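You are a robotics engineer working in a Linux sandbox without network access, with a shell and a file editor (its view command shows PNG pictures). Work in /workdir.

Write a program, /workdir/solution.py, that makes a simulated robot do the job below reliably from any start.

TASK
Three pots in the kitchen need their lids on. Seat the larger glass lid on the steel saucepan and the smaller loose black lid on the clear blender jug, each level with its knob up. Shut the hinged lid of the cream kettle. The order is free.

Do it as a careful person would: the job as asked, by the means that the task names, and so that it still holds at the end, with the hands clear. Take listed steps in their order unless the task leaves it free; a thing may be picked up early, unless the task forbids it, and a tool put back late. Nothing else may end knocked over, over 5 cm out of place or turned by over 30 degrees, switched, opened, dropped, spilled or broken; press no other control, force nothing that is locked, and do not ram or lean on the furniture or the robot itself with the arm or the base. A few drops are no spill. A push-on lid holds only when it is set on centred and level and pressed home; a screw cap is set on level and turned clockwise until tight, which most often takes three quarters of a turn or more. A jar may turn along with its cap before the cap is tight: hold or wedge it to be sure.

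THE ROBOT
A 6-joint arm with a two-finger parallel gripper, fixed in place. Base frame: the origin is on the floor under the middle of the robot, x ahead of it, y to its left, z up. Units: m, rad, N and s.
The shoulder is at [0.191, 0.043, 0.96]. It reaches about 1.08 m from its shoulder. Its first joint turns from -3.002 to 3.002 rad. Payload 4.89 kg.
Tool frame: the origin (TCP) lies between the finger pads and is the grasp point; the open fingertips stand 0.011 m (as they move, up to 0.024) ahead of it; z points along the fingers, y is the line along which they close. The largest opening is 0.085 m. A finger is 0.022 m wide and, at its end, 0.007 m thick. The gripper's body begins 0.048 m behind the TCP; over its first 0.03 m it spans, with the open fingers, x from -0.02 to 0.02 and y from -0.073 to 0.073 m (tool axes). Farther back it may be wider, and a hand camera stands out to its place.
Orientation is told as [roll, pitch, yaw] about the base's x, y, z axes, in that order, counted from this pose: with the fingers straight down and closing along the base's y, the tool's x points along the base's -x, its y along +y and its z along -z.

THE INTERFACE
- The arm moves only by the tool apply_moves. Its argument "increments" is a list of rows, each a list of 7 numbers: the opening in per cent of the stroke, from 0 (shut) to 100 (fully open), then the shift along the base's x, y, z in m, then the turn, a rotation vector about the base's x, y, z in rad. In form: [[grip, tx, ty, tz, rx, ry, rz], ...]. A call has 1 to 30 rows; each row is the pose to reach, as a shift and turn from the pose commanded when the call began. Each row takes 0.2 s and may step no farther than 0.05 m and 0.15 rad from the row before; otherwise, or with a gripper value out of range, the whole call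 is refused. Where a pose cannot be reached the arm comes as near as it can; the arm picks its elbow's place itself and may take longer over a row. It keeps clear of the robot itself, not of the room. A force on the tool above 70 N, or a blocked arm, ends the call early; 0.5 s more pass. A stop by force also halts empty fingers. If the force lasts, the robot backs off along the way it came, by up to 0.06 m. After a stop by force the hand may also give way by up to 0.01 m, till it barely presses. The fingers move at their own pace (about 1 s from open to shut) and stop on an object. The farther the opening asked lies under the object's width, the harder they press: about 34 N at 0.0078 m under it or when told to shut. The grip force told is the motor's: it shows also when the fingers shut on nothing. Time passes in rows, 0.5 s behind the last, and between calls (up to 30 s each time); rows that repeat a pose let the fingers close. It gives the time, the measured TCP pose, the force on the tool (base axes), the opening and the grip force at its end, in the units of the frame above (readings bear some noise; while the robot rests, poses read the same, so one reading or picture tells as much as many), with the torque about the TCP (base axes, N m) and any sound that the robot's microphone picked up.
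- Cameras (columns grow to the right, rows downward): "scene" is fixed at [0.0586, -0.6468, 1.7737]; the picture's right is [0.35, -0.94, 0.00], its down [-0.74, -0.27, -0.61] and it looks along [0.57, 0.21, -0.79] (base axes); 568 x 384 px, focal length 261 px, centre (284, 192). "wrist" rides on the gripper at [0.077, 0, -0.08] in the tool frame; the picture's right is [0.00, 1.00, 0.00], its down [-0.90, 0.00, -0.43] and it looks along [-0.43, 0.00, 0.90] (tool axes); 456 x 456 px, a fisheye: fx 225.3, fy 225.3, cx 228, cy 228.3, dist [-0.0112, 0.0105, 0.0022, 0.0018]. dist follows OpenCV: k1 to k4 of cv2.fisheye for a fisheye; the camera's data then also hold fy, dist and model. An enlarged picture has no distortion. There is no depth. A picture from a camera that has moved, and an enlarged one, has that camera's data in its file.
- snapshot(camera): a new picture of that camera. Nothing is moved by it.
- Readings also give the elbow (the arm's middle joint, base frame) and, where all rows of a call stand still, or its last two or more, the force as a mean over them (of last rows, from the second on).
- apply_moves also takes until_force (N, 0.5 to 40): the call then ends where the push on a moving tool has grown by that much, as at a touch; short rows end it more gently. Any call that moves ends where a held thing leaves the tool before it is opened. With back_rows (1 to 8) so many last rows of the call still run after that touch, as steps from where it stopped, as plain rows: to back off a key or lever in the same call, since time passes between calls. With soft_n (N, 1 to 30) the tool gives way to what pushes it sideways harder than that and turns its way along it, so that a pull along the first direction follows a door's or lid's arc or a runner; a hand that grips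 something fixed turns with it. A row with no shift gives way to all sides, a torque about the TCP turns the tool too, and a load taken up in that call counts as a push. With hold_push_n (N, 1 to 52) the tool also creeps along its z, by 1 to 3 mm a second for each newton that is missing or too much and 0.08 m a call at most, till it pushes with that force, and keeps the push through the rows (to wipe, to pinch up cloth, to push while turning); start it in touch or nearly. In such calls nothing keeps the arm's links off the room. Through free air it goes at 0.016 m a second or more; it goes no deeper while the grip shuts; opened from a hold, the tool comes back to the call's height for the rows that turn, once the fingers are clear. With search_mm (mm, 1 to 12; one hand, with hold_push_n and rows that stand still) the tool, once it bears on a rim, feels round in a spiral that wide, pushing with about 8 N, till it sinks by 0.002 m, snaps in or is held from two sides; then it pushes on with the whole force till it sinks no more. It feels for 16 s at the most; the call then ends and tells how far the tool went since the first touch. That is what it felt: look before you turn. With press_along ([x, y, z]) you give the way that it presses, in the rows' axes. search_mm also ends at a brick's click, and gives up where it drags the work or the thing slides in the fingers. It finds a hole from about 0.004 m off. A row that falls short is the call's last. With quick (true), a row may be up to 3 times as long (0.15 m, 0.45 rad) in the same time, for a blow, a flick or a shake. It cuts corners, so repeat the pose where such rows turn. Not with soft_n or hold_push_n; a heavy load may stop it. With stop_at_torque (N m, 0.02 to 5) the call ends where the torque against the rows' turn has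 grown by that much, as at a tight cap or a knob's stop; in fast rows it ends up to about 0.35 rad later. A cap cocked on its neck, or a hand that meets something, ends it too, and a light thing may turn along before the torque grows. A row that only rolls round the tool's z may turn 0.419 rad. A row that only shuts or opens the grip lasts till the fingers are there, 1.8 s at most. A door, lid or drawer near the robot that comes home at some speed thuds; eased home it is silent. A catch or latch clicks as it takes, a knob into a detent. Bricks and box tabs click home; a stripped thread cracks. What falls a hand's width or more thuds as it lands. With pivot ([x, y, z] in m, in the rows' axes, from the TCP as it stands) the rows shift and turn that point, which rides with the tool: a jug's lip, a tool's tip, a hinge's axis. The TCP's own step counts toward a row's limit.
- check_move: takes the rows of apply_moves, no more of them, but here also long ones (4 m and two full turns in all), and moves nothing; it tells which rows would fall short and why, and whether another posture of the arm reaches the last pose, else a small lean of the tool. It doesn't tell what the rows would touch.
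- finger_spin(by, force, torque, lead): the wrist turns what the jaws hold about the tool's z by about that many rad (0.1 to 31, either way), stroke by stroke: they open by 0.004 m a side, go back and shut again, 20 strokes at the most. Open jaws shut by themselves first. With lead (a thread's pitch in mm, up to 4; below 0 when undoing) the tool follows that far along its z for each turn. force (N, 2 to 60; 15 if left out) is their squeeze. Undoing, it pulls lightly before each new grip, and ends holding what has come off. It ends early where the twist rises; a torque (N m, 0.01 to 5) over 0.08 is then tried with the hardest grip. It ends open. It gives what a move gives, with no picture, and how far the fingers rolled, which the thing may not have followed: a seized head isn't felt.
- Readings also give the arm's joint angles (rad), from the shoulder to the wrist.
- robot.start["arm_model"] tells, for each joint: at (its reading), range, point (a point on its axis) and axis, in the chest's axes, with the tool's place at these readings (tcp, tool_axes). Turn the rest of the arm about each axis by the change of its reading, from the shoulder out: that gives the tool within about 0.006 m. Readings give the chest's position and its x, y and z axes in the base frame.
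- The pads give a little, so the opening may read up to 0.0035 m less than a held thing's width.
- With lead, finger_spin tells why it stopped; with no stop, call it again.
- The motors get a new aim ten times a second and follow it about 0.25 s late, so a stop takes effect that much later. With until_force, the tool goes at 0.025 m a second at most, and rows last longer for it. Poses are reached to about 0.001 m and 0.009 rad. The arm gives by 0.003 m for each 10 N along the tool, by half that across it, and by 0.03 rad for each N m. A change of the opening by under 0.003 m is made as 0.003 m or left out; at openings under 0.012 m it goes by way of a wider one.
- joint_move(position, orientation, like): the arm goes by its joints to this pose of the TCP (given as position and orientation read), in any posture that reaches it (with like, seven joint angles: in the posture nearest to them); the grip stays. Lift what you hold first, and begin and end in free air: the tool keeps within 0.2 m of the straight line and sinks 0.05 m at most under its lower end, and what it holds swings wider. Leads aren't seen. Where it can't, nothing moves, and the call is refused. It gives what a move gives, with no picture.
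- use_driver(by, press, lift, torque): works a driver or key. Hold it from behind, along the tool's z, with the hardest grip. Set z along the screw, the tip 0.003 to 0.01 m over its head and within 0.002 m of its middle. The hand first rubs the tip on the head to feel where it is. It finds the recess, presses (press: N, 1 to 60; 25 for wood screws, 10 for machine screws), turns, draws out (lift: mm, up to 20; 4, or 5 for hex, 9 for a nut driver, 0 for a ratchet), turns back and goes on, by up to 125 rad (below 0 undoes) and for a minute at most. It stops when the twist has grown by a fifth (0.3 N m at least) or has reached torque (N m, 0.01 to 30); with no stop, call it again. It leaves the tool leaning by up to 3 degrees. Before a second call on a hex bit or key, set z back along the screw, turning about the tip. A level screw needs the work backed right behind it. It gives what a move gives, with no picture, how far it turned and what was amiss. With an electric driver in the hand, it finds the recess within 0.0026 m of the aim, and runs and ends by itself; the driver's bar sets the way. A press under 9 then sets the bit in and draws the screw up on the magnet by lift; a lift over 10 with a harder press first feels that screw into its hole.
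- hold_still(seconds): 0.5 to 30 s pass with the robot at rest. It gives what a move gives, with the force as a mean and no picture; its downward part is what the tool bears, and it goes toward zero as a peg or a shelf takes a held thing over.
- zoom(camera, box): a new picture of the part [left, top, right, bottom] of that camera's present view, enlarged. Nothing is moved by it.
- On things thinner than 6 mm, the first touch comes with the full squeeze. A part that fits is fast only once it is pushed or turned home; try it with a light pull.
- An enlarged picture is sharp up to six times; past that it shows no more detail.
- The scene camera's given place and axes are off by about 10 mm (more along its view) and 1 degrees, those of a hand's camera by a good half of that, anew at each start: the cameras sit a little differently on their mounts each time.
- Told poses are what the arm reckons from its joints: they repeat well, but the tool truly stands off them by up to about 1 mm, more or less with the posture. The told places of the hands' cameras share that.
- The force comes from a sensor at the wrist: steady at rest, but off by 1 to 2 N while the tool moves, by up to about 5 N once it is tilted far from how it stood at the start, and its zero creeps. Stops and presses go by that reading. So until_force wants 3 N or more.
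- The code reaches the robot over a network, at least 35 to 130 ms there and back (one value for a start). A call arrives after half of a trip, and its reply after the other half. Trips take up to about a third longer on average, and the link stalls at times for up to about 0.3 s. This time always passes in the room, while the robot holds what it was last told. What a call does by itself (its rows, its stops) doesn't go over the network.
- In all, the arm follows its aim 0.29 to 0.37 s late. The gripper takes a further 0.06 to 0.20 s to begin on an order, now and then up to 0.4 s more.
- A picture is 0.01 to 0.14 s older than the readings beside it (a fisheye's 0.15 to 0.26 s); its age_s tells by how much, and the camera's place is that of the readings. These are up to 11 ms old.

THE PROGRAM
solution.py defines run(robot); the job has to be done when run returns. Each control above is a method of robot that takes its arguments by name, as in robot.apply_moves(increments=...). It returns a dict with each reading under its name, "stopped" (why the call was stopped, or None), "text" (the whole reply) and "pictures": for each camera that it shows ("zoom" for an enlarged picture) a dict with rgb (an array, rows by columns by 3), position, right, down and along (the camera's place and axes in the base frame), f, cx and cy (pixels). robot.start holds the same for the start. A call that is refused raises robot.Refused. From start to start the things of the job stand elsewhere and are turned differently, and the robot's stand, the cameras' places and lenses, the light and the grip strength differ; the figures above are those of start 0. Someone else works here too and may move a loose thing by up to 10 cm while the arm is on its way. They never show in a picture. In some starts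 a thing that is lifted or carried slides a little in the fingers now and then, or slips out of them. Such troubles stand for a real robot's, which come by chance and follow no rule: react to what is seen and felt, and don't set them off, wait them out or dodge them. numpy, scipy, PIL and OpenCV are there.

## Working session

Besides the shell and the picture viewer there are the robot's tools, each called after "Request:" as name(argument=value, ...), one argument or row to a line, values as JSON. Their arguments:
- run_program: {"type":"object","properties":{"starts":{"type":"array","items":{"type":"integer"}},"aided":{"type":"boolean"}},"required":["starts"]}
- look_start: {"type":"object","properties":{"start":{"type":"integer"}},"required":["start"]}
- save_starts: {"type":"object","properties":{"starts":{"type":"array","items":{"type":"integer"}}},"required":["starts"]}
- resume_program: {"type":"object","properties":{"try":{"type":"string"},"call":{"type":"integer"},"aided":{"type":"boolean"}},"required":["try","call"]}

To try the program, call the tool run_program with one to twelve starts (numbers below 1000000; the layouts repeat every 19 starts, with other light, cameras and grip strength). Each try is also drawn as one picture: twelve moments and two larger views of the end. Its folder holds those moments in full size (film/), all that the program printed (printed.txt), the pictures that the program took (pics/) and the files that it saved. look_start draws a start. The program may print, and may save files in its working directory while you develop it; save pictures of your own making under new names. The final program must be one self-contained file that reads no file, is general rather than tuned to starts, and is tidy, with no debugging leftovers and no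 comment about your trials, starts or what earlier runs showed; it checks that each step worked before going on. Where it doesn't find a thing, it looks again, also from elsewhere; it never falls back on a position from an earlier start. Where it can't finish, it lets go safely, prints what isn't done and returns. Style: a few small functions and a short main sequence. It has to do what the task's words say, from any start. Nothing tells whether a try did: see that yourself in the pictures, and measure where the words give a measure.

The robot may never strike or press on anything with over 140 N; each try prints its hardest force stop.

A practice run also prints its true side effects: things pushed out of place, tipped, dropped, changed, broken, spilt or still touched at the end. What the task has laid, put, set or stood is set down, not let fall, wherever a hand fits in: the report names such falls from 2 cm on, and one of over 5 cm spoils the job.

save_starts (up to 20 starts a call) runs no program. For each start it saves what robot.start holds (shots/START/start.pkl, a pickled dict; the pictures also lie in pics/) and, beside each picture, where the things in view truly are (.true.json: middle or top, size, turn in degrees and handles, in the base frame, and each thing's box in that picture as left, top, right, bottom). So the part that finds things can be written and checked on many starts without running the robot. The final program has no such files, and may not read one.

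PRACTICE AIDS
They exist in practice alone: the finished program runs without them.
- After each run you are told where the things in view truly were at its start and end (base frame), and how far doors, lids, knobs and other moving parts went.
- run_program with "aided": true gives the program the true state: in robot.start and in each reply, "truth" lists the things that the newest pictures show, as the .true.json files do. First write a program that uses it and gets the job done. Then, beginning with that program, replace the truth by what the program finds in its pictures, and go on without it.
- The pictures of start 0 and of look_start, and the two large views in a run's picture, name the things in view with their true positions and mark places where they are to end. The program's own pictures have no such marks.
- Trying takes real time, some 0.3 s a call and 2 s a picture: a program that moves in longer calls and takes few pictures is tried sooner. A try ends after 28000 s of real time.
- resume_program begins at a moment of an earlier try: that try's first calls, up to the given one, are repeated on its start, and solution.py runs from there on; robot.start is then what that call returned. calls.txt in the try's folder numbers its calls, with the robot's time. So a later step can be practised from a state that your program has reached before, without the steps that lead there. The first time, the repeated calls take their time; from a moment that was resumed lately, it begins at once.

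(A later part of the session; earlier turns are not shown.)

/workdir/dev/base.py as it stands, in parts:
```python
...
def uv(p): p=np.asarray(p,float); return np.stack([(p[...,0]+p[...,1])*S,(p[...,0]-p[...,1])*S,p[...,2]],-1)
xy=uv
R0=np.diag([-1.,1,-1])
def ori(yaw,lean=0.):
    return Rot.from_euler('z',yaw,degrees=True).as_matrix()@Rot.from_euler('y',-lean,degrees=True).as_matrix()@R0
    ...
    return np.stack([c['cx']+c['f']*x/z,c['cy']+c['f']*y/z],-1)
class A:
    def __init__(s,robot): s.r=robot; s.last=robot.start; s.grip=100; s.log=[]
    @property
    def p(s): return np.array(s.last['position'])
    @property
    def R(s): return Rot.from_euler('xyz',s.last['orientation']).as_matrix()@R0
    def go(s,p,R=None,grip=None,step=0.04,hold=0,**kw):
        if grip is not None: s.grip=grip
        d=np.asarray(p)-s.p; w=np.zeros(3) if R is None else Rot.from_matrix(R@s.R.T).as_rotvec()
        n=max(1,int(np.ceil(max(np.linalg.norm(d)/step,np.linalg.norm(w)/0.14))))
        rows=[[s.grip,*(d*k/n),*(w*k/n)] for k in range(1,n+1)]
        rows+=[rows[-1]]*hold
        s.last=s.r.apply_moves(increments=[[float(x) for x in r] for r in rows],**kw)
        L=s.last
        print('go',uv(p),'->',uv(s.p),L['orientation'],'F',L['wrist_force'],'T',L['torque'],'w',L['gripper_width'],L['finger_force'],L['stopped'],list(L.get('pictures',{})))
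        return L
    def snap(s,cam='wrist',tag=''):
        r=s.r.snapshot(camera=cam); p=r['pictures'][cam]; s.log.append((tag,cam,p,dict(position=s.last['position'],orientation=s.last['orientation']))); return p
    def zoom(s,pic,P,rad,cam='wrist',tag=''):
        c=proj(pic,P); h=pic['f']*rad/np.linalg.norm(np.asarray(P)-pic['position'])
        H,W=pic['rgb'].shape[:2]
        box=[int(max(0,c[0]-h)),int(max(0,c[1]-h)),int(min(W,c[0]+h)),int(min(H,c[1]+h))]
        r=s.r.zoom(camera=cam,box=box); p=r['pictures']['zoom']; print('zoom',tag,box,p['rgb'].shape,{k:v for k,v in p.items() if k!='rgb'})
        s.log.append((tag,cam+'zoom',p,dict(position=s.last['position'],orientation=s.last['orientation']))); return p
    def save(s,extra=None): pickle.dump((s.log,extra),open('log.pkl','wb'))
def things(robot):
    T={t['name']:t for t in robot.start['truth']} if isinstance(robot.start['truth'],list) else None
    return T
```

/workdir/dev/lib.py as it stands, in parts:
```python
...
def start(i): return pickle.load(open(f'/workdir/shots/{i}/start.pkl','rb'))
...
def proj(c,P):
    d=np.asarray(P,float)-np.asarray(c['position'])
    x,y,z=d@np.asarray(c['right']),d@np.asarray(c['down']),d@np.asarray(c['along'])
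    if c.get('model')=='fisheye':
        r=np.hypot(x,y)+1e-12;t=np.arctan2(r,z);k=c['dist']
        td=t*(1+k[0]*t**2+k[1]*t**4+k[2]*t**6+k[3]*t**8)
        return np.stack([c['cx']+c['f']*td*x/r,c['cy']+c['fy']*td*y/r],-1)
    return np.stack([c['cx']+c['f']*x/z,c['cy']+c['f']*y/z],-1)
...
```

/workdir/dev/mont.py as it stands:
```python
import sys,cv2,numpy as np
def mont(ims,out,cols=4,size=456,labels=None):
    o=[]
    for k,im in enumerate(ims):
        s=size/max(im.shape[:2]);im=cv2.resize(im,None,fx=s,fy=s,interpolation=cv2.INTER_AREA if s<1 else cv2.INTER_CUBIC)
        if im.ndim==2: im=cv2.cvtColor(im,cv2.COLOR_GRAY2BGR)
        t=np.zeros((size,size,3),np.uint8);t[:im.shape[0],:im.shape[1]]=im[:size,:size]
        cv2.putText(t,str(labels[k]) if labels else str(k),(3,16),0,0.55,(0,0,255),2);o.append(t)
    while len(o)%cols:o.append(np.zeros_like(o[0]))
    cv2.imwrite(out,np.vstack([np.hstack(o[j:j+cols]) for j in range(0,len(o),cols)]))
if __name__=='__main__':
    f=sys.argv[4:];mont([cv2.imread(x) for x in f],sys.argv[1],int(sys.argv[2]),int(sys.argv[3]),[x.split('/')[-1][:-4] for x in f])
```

View /workdir/pics/a.png

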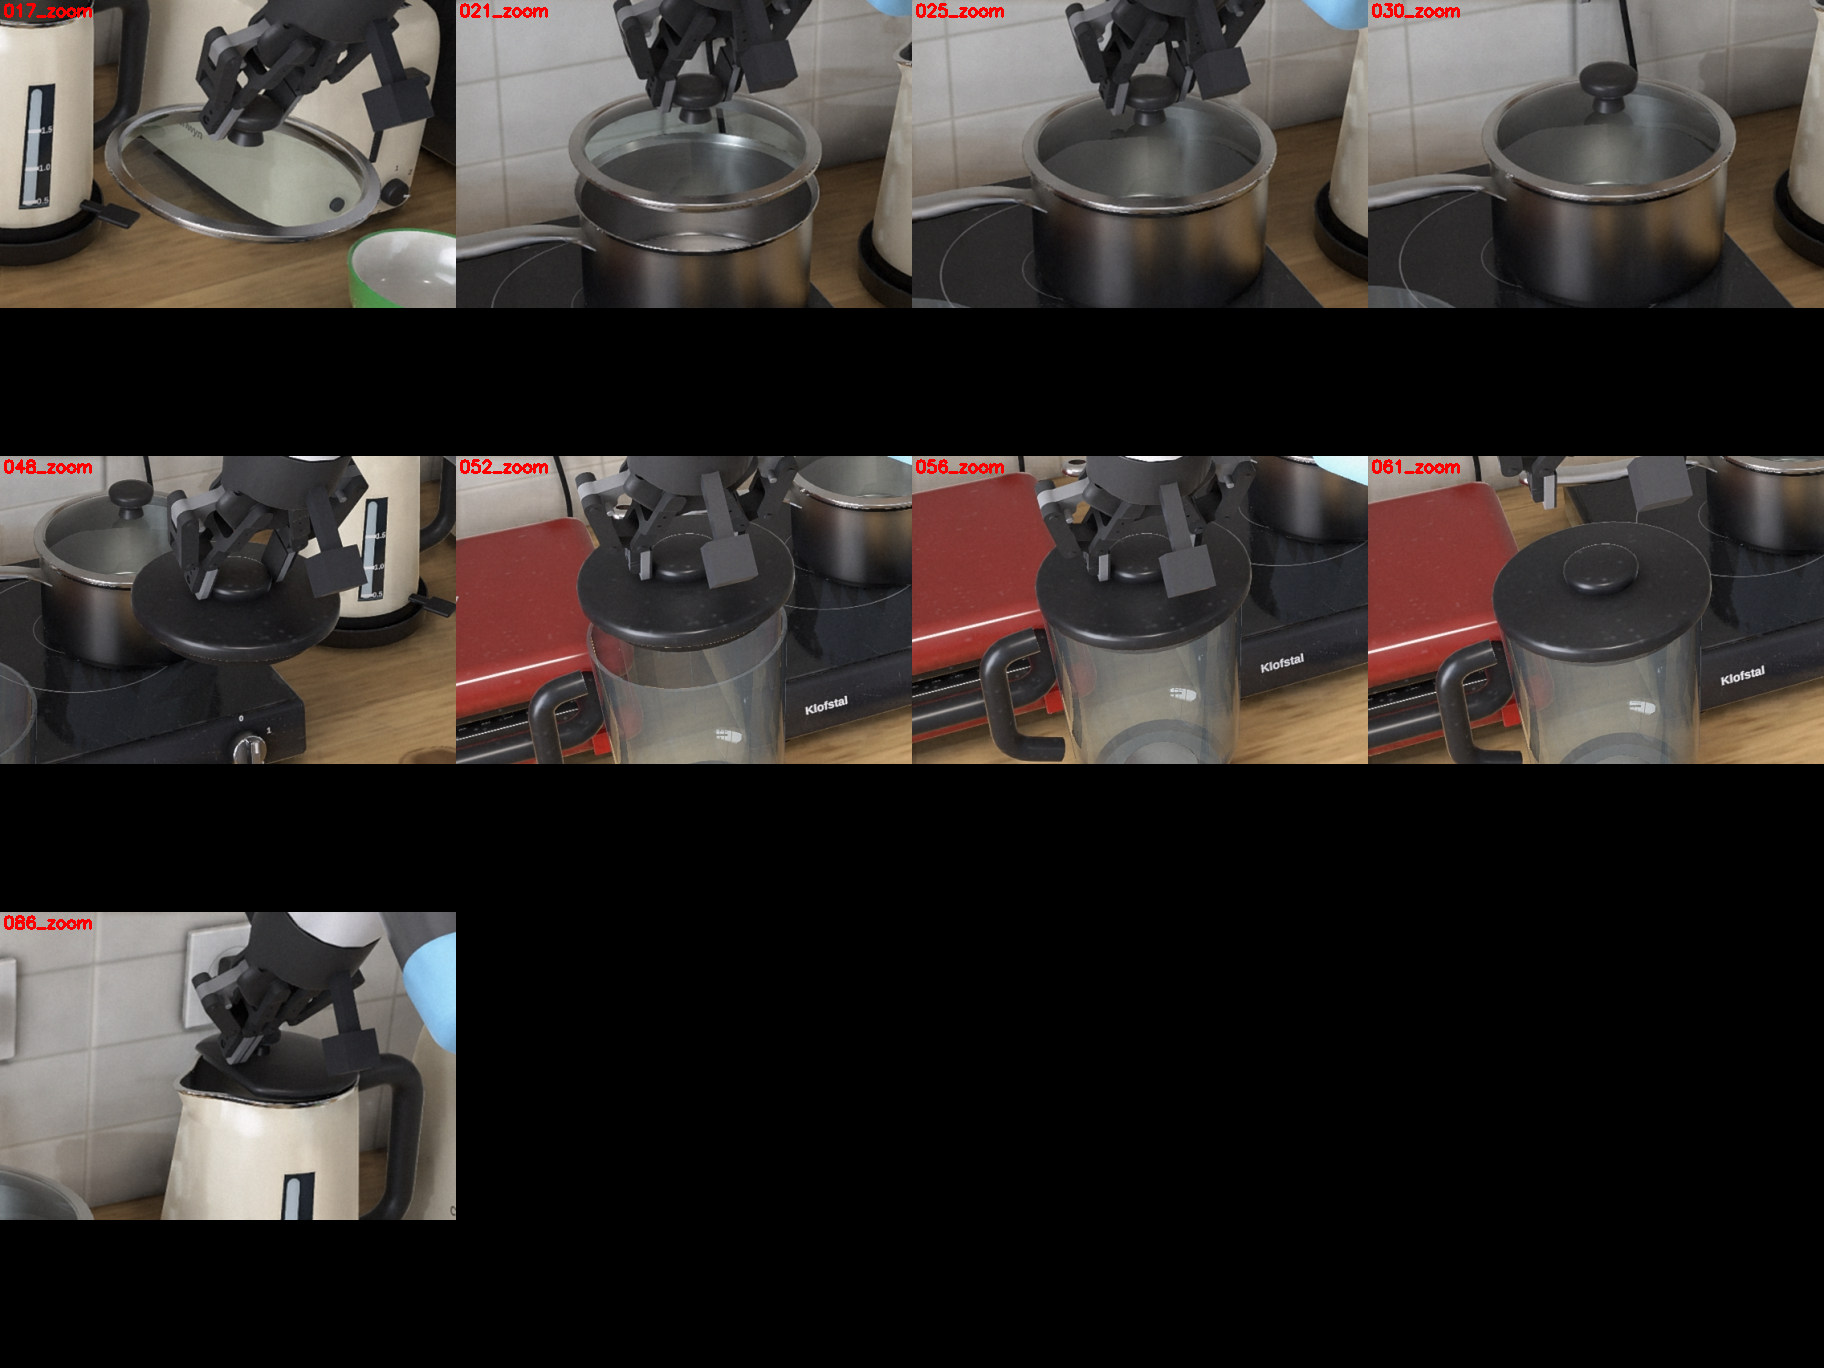

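```bash
cd /workdir; tail -12 runs/003_start5/calls.txt; ls runs/003_start5/pics/*wrist.png | tr '\n' ' '; python3 dev/mont.py pics/a.png 4 456 $(ls runs/003_start5/pics/*wrist.png | sed -n '3p;5p;7p;8p;9p;11p;13p;15p;16p;17p;18p;28p')
cat > dev/e3.py <<'EOF'
def run(robot):
    a=A(robot);a.grip=0;Z=np.array([0,0,1.])
    def tell(*names):
        for t in a.last.get('truth',[]):
            if t['name'] in names: print('   ',{k:v for k,v in t.items() if k in('name','centre','tilt','foot_top_z','now','yaw')})
    R=a.R
    for k in range(10):
        a.go(a.p-Z*.002*(1+k/3),R,hold=2);tell('kettle lid','kettle')
        print([l for l in a.last['text'].split('\n') if 'sound' in l or 'click' in l or 'hear' in l], [k for k in a.last if k not in robot.start])
        if a.last['wrist_force'][2]>40: break
    a.go(a.p-R[:,2]*.12,R,hold=3);a.snap();tell('kettle lid')
EOF
cat dev/base.py dev/e3.py > solution.py
```

```text
70 70.7 s apply_moves
71 70.8 s snapshot
72 72.9 s apply_moves
73 73.0 s snapshot
74 74.6 s apply_moves
75 74.6 s snapshot
76 76.7 s apply_moves
77 76.8 s snapshot
78 76.8 s snapshot
79 76.9 s zoom
80 78.8 s apply_moves
81 78.8 s snapshot
runs/003_start5/pics/000_wrist.png runs/003_start5/pics/003_wrist.png runs/003_start5/pics/006_wrist.png runs/003_start5/pics/011_wrist.png runs/003_start5/pics/013_wrist.png runs/003_start5/pics/015_wrist.png runs/003_start5/pics/019_wrist.png runs/003_start5/pics/023_wrist.png runs/003_start5/pics/028_wrist.png runs/003_start5/pics/035_wrist.png runs/003_start5/pics/037_wrist.png runs/003_start5/pics/042_wrist.png runs/003_start5/pics/044_wrist.png runs/003_start5/pics/046_wrist.png runs/003_start5/pics/050_wrist.png runs/003_start5/pics/054_wrist.png runs/003_start5/pics/059_wrist.png runs/003_start5/pics/066_wrist.png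 runs/003_start5/pics/068_wrist.png runs/003_start5/pics/070_wrist.png runs/003_start5/pics/073_wrist.png runs/003_start5/pics/075_wrist.png runs/003_start5/pics/077_wrist.png runs/003_start5/pics/080_wrist.png runs/003_start5/pics/082_wrist.png runs/003_start5/pics/084_wrist.png runs/003_start5/pics/088_wrist.png 
```

View /workdir/pics/a.png

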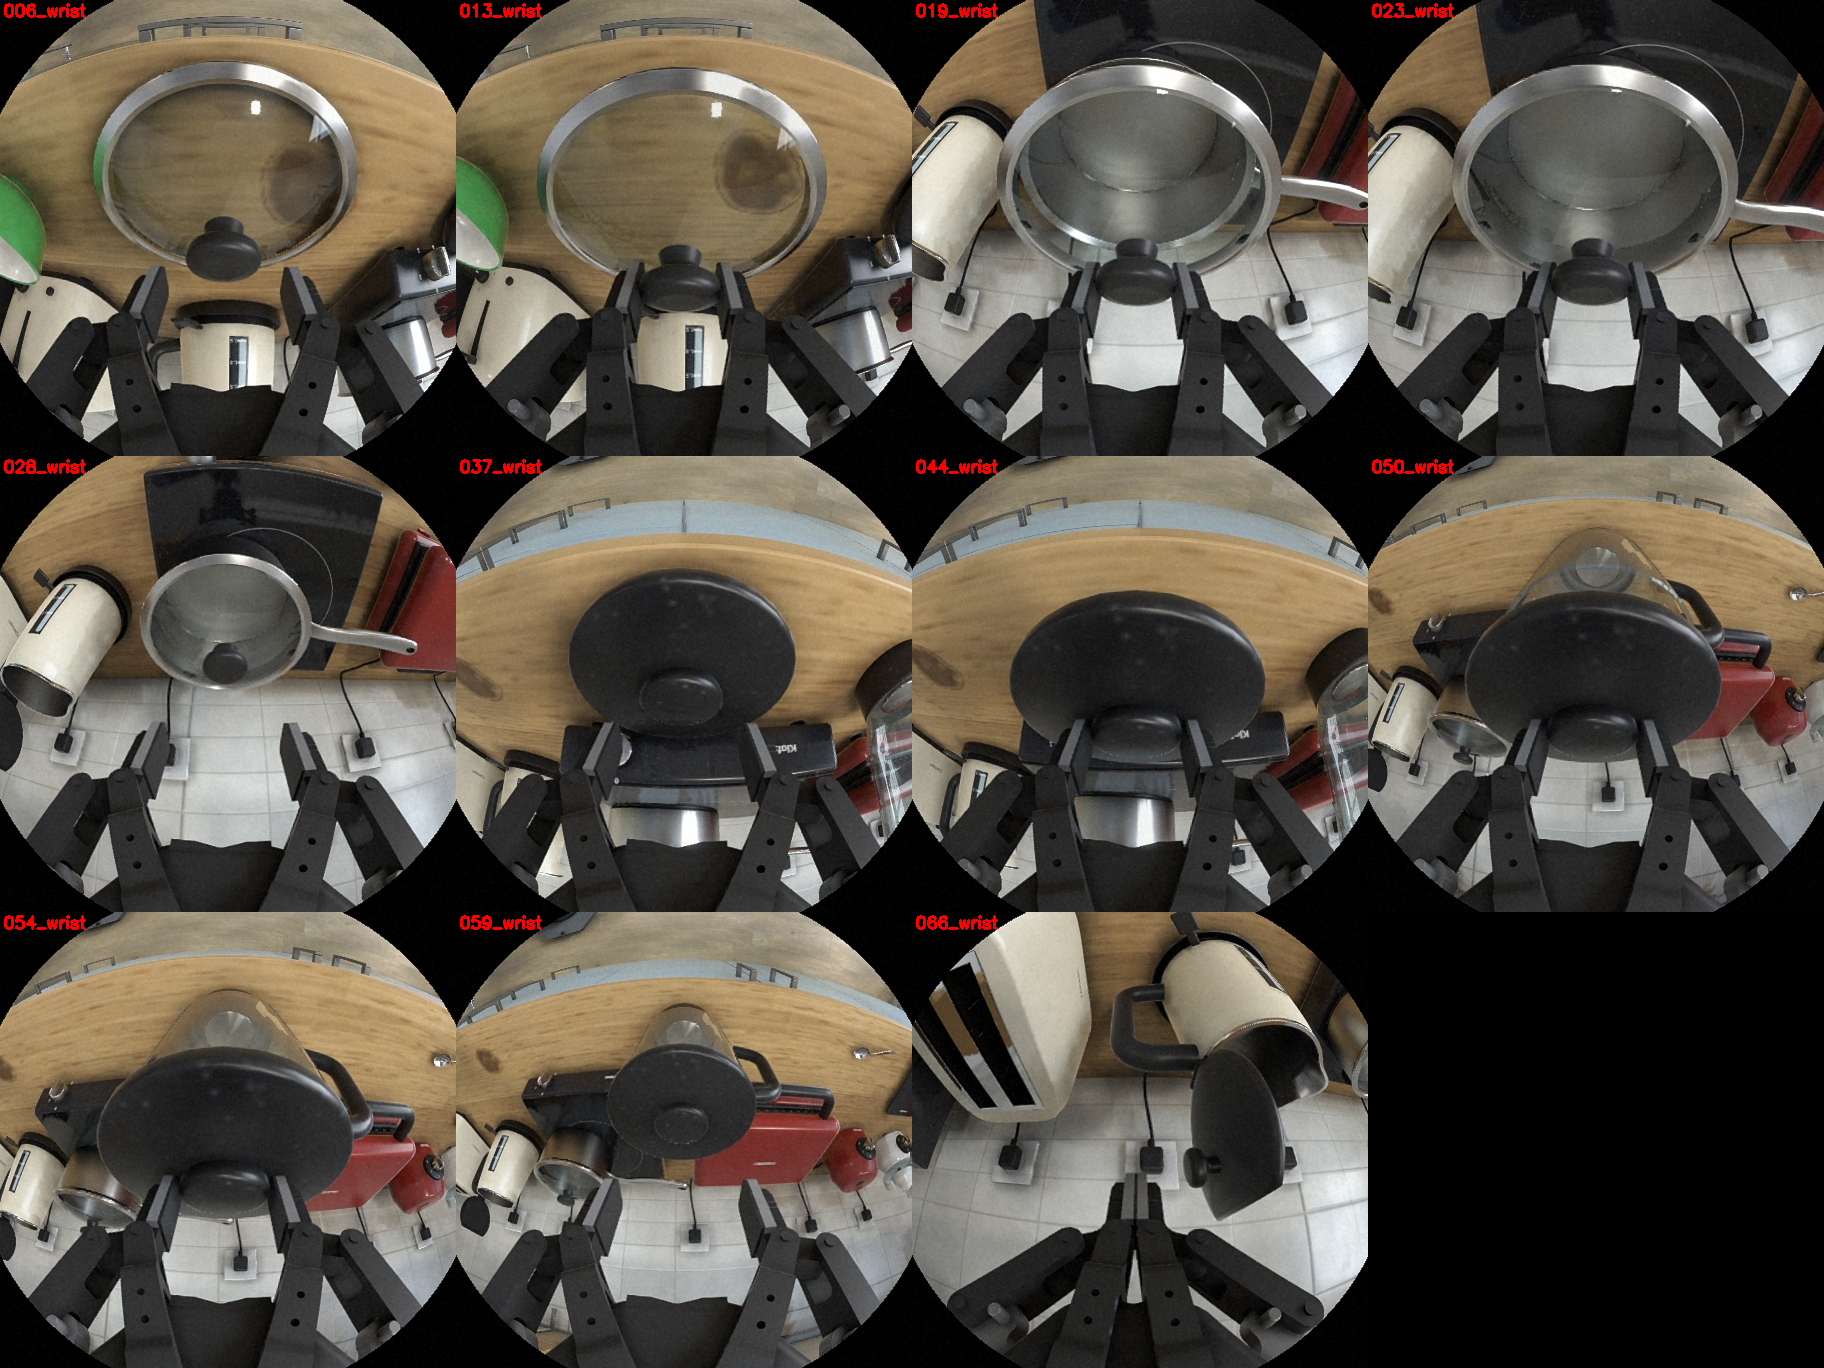

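Request:
resume_program(
  try="003_start5",
  call=76,
  aided=true,
)

```text
start 5: the program ran to its end; ended at 88 s after 9 calls; force stops 0; side effects: none; picture: runs/004_start5/film.png
truly, at the start (base frame, m): saucepan lid middle [0.428, -0.306, 0.929], turned -28.0 degrees; saucepan middle [0.844, -0.231, 1.014], turned 45.0 degrees; blender lid middle [0.622, -0.085, 0.919], turned -135.0 degrees; blender jug middle [0.803, 0.081, 1.003], turned 45.0 degrees; kettle lid middle [0.589, -0.54, 1.172], turned to 82.0 degrees (shut 0.0, open 82.0)
truly, at the end (base frame, m): saucepan lid middle [0.785, -0.29, 1.08], turned -32.0 degrees; saucepan middle [0.844, -0.231, 1.014], turned 45.0 degrees; blender lid middle [0.783, 0.062, 1.112], turned -135.0 degrees; blender jug middle [0.803, 0.081, 1.003], turned 45.0 degrees; kettle lid middle [0.627, -0.507, 1.115], turned to -0.0 degrees (shut 0.0, open 82.0); kettle middle [0.607, -0.527, 1.014], turned -133.0 degrees; kettle switch middle [0.52, -0.479, 0.938], turned to 0.0 degrees (shut 0.0, open 14.0); plate middle [0.755, -0.5, 1.461], turned -135.0 degrees; induction plate plug middle [0.876, -0.537, 1.1], turned -135.0 degrees; kettle base plug middle [0.707, -0.706, 1.1], turned -135.0 degrees; kettle base middle [0.627, -0.502, 0.911], turned -135.0 degrees; slice of bread middle [0.606, -0.649, 1.457]; induction plate heat dial middle [0.631, -0.178, 0.937], turned to 210.0 degrees (shut 210.0, open 0.0); toaster middle [0.424, -0.679, 0.995], turned -135.0 degrees; induction plate middle [0.812, -0.246, 0.932], turned -135.0 degrees; toaster cancel button middle [0.349, -0.561, 0.938], slid to -0.0 (shut 0.0, open 0.002)
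truly, parts that move: kettle lid turns from 0 (shut) to 82 (open) degrees: 82 at the start, -0 to 82 on the way, -0 at the end; kettle switch turns from 0 (shut) to 14 (open) degrees: 0 at the start, 0 to 0 on the way, 0 at the end; induction plate heat dial turns from 210 (shut) to 0 (open) degrees: 210 at the start, 210 to 210 on the way, 210 at the end; cutlery drawer slides from 0 (shut) to 368 (open) mm: 0 at the start, 0 to 0 on the way, 0 at the end; toaster browning dial turns from 0 (shut) to 250 (open) degrees: 100 at the start, 100 to 100 on the way, 100 at the end; toaster lever slides from 0 (shut) to 76 (open) mm: -0 at the start, -0 to -0 on the way, -0 at the end; tin drawer slides from 0 (shut) to 368 (open) mm: 0 at the start, 0 to 0 on the way, 0 at the end; sandwich press plate turns from 0 (shut) to 100 (open) degrees: -0 at the start, -0 to -0 on the way, -0 at the end
 w 0.0 25.3 None []
    {'name': 'kettle lid', 'centre': [0.624, -0.505, 1.117], 'now': 2.5}
    {'name': 'kettle', 'centre': [0.604, -0.524, 1.014], 'yaw': -135.0, 'tilt': 0, 'foot_top_z': [0.916, 1.112]}
[] ['mean force']
go [0.124  0.7867 1.1456] -> [0.1244 0.7871 1.1477] [0.004, -0.618, -0.787] F [5.6, 1.9, 9.5] T [0.16, 0.27, 0.02] w 0.0 25.9 None []
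    {'name': 'kettle lid', 'centre': [0.624, -0.505, 1.117], 'now': 2.1}
    {'name': 'kettle', 'centre': [0.604, -0.524, 1.014], 'yaw': -135.0, 'tilt': 0, 'foot_top_z': [0.916, 1.112]}
[] ['mean force']
go [0.1244 0.7871 1.1444] -> [0.125  0.7866 1.1451] [-0.004, -0.616, -0.78] F [6.3, 2.7, 11.2] T [0.07, 0.15, 0.07] w 0.0 25.7 None []
    {'name': 'kettle lid', 'centre': [0.624, -0.505, 1.115], 'now': 0.7}
    {'name': 'kettle', 'centre': [0.604, -0.524, 1.014], 'yaw': -135.0, 'tilt': 0, 'foot_top_z': [0.916, 1.112]}
[] ['mean force']
go [0.125  0.7866 1.1411] -> [0.1254 0.7867 1.1439] [-0.002, -0.621, -0.775] F [6.8, 2.5, 15.1] T [0.13, 0.16, 0.14] w 0.0 26.0 None []
    {'name': 'kettle lid', 'centre': [0.624, -0.505, 1.115], 'now': -0.0}
    {'name': 'kettle', 'centre': [0.604, -0.524, 1.014], 'yaw': -135.0, 'tilt': 0, 'foot_top_z': [0.916, 1.112]}
['heard: click'] ['mean force', 'heard']
go [0.1254 0.7867 1.1392] -> [0.1253 0.7866 1.1436] [0.004, -0.625, -0.782] F [7.5, 1.5, 21.5] T [0.07, 0.15, 0.12] w 0.0 22.1 None []
    {'name': 'kettle lid', 'centre': [0.624, -0.505, 1.115], 'now': -0.0}
    {'name': 'kettle', 'centre': [0.604, -0.524, 1.014], 'yaw': -135.0, 'tilt': 0, 'foot_top_z': [0.916, 1.112]}
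[] ['mean force']
go [0.1253 0.7866 1.1383] -> [0.1252 0.7865 1.1435] [0.004, -0.626, -0.784] F [8.7, 0.8, 30.2] T [-0.02, 0.08, 0.14] w 0.0 21.7 None []
    {'name': 'kettle lid', 'centre': [0.624, -0.505, 1.115], 'now': -0.0}
    {'name': 'kettle', 'centre': [0.604, -0.524, 1.014], 'yaw': -135.0, 'tilt': 0, 'foot_top_z': [0.916, 1.112]}
[] ['mean force']
go [0.1252 0.7865 1.1375] -> [0.1252 0.7864 1.1434] [0.004, -0.628, -0.785] F [10.0, -0.5, 40.4] T [-0.03, 0.11, 0.19] w 0.0 22.0 None []
    {'name': 'kettle lid', 'centre': [0.624, -0.505, 1.115], 'now': -0.0}
    {'name': 'kettle', 'centre': [0.604, -0.524, 1.014], 'yaw': -135.0, 'tilt': 0, 'foot_top_z': [0.916, 1.112]}
[] ['mean force']
go [0.1248 0.717  1.2413] -> [0.1225 0.7176 1.2181] [-0.001, -0.574, -0.782] F [2.2, -0.8, 0.8] T [0.19, 0.29, -0.07] w 0.0 25.3 None []
    {'name': 'kettle lid', 'centre': [0.627, -0.507, 1.115], 'now': -0.0}
```

```bash
cd /workdir
cat > dev/dir.py <<'EOF'
from lib import *
from mont import mont
def ortho(c,z,cell=.004):
    xs=np.arange(-.2,1.3,cell);ys=np.arange(-1,.7,cell)
    X,Y=np.meshgrid(xs,ys);P=np.stack([X,Y,np.full_like(X,z)],-1)
    px=proj(c,P).astype(np.float32);H,W=c['rgb'].shape[:2]
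    ok=(px[...,0]>2)&(px[...,0]<W-3)&(px[...,1]>2)&(px[...,1]<H-3)&((P-c['position'])@c['along']>0.1)
    return cv2.remap(c['rgb'],px[...,0],px[...,1],cv2.INTER_LINEAR),ok
ims=[]
for i in range(19):
    s=start(i);tot=0;o=[]
    for cam in('scene','wrist'):
        im,ok=ortho(s['pictures'][cam],.9)
        g=cv2.cvtColor(im,cv2.COLOR_RGB2GRAY)
        L=cv2.createLineSegmentDetector().detect(g)[0][:,0]
        mid=((L[:,:2]+L[:,2:])/2).astype(int);L=L[ok[mid[:,1],mid[:,0]]]
        d=L[:,2:]-L[:,:2];ln=np.hypot(*d.T);an=np.arctan2(d[:,1],d[:,0])
        th=np.radians(np.arange(0,90,.5))
        sc=(ln[None]*np.exp(60*(np.cos(4*(th[:,None]-an[None]))-1))).sum(1);tot=tot+sc
        far=np.abs((th-th[sc.argmax()]+np.pi/4)%(np.pi/2)-np.pi/4)>.15
        o.append((np.degrees(th[sc.argmax()]),round(sc.max()/sc[far].max(),1)))
    print(i,o,np.degrees(th[tot.argmax()]))
EOF
cd dev; python3 dir.py
```

```text
0 [(np.float64(45.0), np.float64(5.5)), (np.float64(45.0), np.float64(3.0))] 45.0
1 [(np.float64(46.0), np.float64(3.9)), (np.float64(45.0), np.float64(3.4))] 45.5
2 [(np.float64(45.5), np.float64(5.3)), (np.float64(44.5), np.float64(4.0))] 45.0
3 [(np.float64(45.0), np.float64(5.8)), (np.float64(45.0), np.float64(3.2))] 45.0
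4 [(np.float64(44.0), np.float64(5.8)), (np.float64(45.0), np.float64(2.9))] 44.5
5 [(np.float64(45.5), np.float64(2.7)), (np.float64(45.0), np.float64(2.8))] 45.0
6 [(np.float64(44.0), np.float64(4.3)), (np.float64(44.0), np.float64(3.4))] 44.0
7 [(np.float64(45.0), np.float64(4.4)), (np.float64(45.0), np.float64(3.5))] 45.0
8 [(np.float64(45.5), np.float64(2.1)), (np.float64(44.5), np.float64(4.0))] 45.0
9 [(np.float64(45.0), np.float64(5.4)), (np.float64(44.0), np.float64(2.4))] 45.0
10 [(np.float64(44.5), np.float64(4.8)), (np.float64(44.5), np.float64(2.9))] 44.5
11 [(np.float64(45.0), np.float64(6.9)), (np.float64(45.0), np.float64(3.5))] 45.0
12 [(np.float64(44.5), np.float64(2.6)), (np.float64(45.0), np.float64(3.6))] 45.0
13 [(np.float64(45.5), np.float64(3.9)), (np.float64(45.0), np.float64(2.5))] 45.5
14 [(np.float64(45.0), np.float64(2.5)), (np.float64(45.5), np.float64(2.2))] 45.0
15 [(np.float64(46.0), np.float64(5.6)), (np.float64(45.0), np.float64(2.6))] 45.5
16 [(np.float64(44.5), np.float64(5.3)), (np.float64(44.5), np.float64(3.0))] 44.5
17 [(np.float64(46.0), np.float64(2.4)), (np.float64(46.5), np.float64(2.7))] 46.0
18 [(np.float64(44.5), np.float64(4.7)), (np.float64(45.0), np.float64(3.4))] 45.0
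```

```bash
cd /workdir
python3 - <<'EOF'
s=open('dev/base.py').read()
i=s.index('class A:');j=s.index('def things')
new='''class A:
    def __init__(s,robot):
        s.r=robot; s.last=robot.start; s.grip=100; s.log=[]; s.cp,s.cR=s.p,s.R; s.T={}; s.note()
    def note(s,r=None):
        for t in (r or s.last).get('truth',[]):
            o=s.T.get(t['name'])
            if o and t['name'] in('saucepan','blender jug','kettle','bowl') and np.linalg.norm(np.array(o['centre'])-t['centre'])>.004: print('  MOVED',t['name'],uv(o['centre']),uv(t['centre']),t.get('yaw'),'tcp',uv(s.p))
            s.T[t['name']]=t
    @property
    def p(s): return np.array(s.last['position'])
    @property
    def R(s): return Rot.from_euler('xyz',s.last['orientation']).as_matrix()@R0
    def go(s,p,R=None,grip=None,step=0.04,hold=0,**kw):
        if grip is not None: s.grip=grip
        if R is None: R=s.cR
        d=np.asarray(p)-s.cp; w=Rot.from_matrix(R@s.cR.T).as_rotvec()
        n=max(1,int(np.ceil(max(np.linalg.norm(d)/step,np.linalg.norm(w)/0.14))))
        rows=[[s.grip,*(d*k/n),*(w*k/n)] for k in range(1,n+1)]
        rows+=[rows[-1]]*hold
        s.last=L=s.r.apply_moves(increments=[[float(x) for x in r] for r in rows],**kw)
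        s.cp,s.cR=(s.p,R) if L['stopped'] else (np.array(p,float),R)
        s.note()
        print('go',uv(p),'->',uv(s.p),'F',L['wrist_force'],'w',L['gripper_width'],L['finger_force'],(L['stopped'] or '')[:70],L.get('heard',''))
        return L
    def keep(s,tag,cam,p,r):
        s.note(r); s.log.append(dict(tag=tag,cam=cam,pic=p,p=s.p,R=s.R,w=s.last['gripper_width'],T=dict(s.T),seen=[t['name'] for t in r.get('truth',[])])); return p
    def snap(s,tag='',cam='wrist'):
        r=s.r.snapshot(camera=cam); return s.keep(tag,cam,r['pictures'][cam],r)
    def zoom(s,pic,P,rad,cam='wrist',tag=''):
        c=proj(pic,P); h=pic['f']*rad/np.linalg.norm(np.asarray(P)-pic['position'])
        H,W=pic['rgb'].shape[:2]
        box=[int(max(0,c[0]-h)),int(max(0,c[1]-h)),int(min(W,c[0]+h)),int(min(H,c[1]+h))]
        r=s.r.zoom(camera=cam,box=box); return s.keep(tag,cam+'zoom',r['pictures']['zoom'],r)
    def save(s): pickle.dump(s.log,open('log.pkl','wb'))
    def ctr(s,n,z=None):
        t=s.T[n];an=np.radians(t.get('yaw',0));c=np.array(t['centre'])-{'saucepan':.083,'blender jug':.027}.get(n,0)*np.array([np.cos(an),np.sin(an),0])
        if z: c[2]=z
        return c
    def tell(s,*names):
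        for n in names:
            t=s.T[n];print('    ',n,uv(t['centre']),{k:v for k,v in t.items() if k in('tilt','now','yaw')})
Z=np.array([0,0,1.]);U=xy([1.,0,0]);V=xy([0,1.,0])
'''
open('dev/base.py','w').write(s[:i]+new)
EOF
cat > dev/e4.py <<'EOF'
def run(robot):
    a=A(robot)
    try: job(a)
    finally: a.save()
def job(a):
    a.keep('start','wrist',a.r.start['pictures']['wrist'],a.r.start)
    a.keep('start','scene',a.r.start['pictures']['scene'],a.r.start)
    for az,r,z,yaw,lean in ((-50,.45,1.27,-5,15),(-40,.48,1.25,-45,30),(-15,.52,1.27,-70,10),(12,.56,1.28,-30,25),(-8,.52,1.27,20,15)):
        t=np.radians(az);a.go([r*np.cos(t),r*np.sin(t),z],ori(yaw,lean),hold=2);a.snap('survey')
    for nm,pn,top,g,L,gz,seat in (('blender lid','blender jug',1.105,80,25,.948,1.093),('saucepan lid','saucepan',1.058,75,30,.962,1.051)):
        R=ori(-45,L);z=R[:,2];pot=a.ctr(pn,top)
        for du in(.06,-.06):
            a.go(pot+U*du-V*.11+Z*.13,R,grip=g,hold=2);p=a.snap('pot');a.zoom(p,pot,.11,tag='pot')
        a.go(xy([uv(a.p)[0],.42,1.25]),R)
        sh=-V*(.003 if nm=='blender lid' else 0)
        lid=a.ctr(nm,gz)+sh;a.tell(nm)
        a.go(np.r_[(lid-z*.25)[:2],1.22],R);a.snap('lid far');a.tell(nm)
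        a.go(lid-z*.12,R,hold=2);a.snap('lid mid');a.tell(nm);lid=a.ctr(nm,gz)+sh
        a.go(lid-z*.04,R,hold=2);a.snap('lid near');a.tell(nm);lid=a.ctr(nm,gz)+sh
        a.go(lid-z*.04,R);a.go(lid,R,until_force=5,step=.01)
        a.go(a.cp,R,grip=0,hold=2);g0=a.cp.copy();a.snap('grasp');a.tell(nm)
        a.go(g0+Z*.04,R,hold=2,step=.02);a.snap('lifted');a.tell(nm)
        h=top+(g0[2]-.9)+.02
        if nm=='blender lid':
            a.go(a.cp-V*.04-U*.05,R,step=.02);a.go(np.r_[a.cp[:2],h],R,step=.03,hold=2)
        else: a.go(np.r_[g0[:2],h],R,hold=2,step=.03)
        a.snap('high');a.tell(nm)
        if a.last['gripper_width']<.02: print('LOST');a.snap('lost','scene');a.go(a.cp,R,grip=100);a.go(xy([uv(a.p)[0],.42,1.25]),R,hold=2);a.snap('lost');a.tell(nm);continue
        pot=a.ctr(pn,top)
        a.go(np.r_[(pot+(-U*.13 if nm=='blender lid' else -V*.13))[:2],h],R,hold=2,step=.03);a.snap('beside');a.tell(nm,pn)
        if a.last['gripper_width']<.02: print('LOST');a.snap('lost','scene');a.go(a.cp,R,grip=100);a.go(xy([uv(a.p)[0],.42,1.25]),R,hold=2);a.snap('lost');a.tell(nm);continue
        pot=a.ctr(pn,top);off=a.p-a.ctr(nm)
        a.go(np.r_[(pot+off)[:2],h],R,hold=2,step=.03);a.snap('over');a.tell(nm,pn)
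        if a.last['gripper_width']<.02: print('LOST');a.snap('lost','scene');a.go(a.cp,R,grip=100);a.go(xy([uv(a.p)[0],.42,1.25]),R,hold=2);a.snap('lost');a.tell(nm);continue
        pot=a.ctr(pn,top);off=a.p-a.ctr(nm)
        an=np.random.rand()*6.28;e=np.random.choice([.003,.005,.007,.009]);err=e*(U*np.cos(an)+V*np.sin(an))
        a.go(np.r_[(pot+off+err)[:2],h],R)
        a.go(a.cp-Z*.06,R,until_force=4,step=.005);a.snap('on');a.tell(nm)
        print('TRY',nm,'err',uv(err),'foot above seat %.4f'%(a.p[2]-(g0[2]-.9)-seat),'F',a.last['wrist_force'],a.last['torque'])
        a.go(a.cp,R,grip=g,hold=2)
        a.go(a.cp-z*.12,R,hold=2);a.snap('done')
        print('RES',nm,uv(a.ctr(nm)-a.ctr(pn,top)),a.T[nm]['tilt'],'pot moved',uv(a.ctr(pn,top)-pot))
        a.go(xy([uv(a.p)[0],.45,1.25]),R)
    k=uv(a.T['kettle lid']['pivot']);R=ori(-45,35)
    for du in (.14,-.03):
        a.go(xy([k[0]+du,k[1]-.2,1.25]),R,grip=100,hold=2);p=a.snap('kettle');a.zoom(p,xy(k+[.05,0,0]),.15,tag='kettle')
    tip=R[:,2]*.018
    def arc(deg,r=.1,back=.022):
        t=np.radians(deg);return xy(k+[r*np.cos(t)-back*np.sin(t),0,r*np.sin(t)+back*np.cos(t)])-tip
    a.go(arc(105),R,grip=0,hold=2)
    for d in (80,65):
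        a.go(arc(d),R,step=.01,hold=2,until_force=15)
    a.go(arc(20),R);a.go(arc(10),R)
    a.go(a.cp-Z*.05,R,step=.004,until_force=40);a.tell('kettle lid')
    a.go(a.cp+Z*.04,R);a.go(xy([k[0]+.05,k[1]-.2,1.25]),R,grip=100,hold=2);p=a.snap('kettle done');a.zoom(p,xy(k+[.05,0,0]),.15,tag='kettle done');a.tell('kettle lid')
EOF
cat dev/base.py dev/e4.py > solution.py
```

```text
(no output)
```

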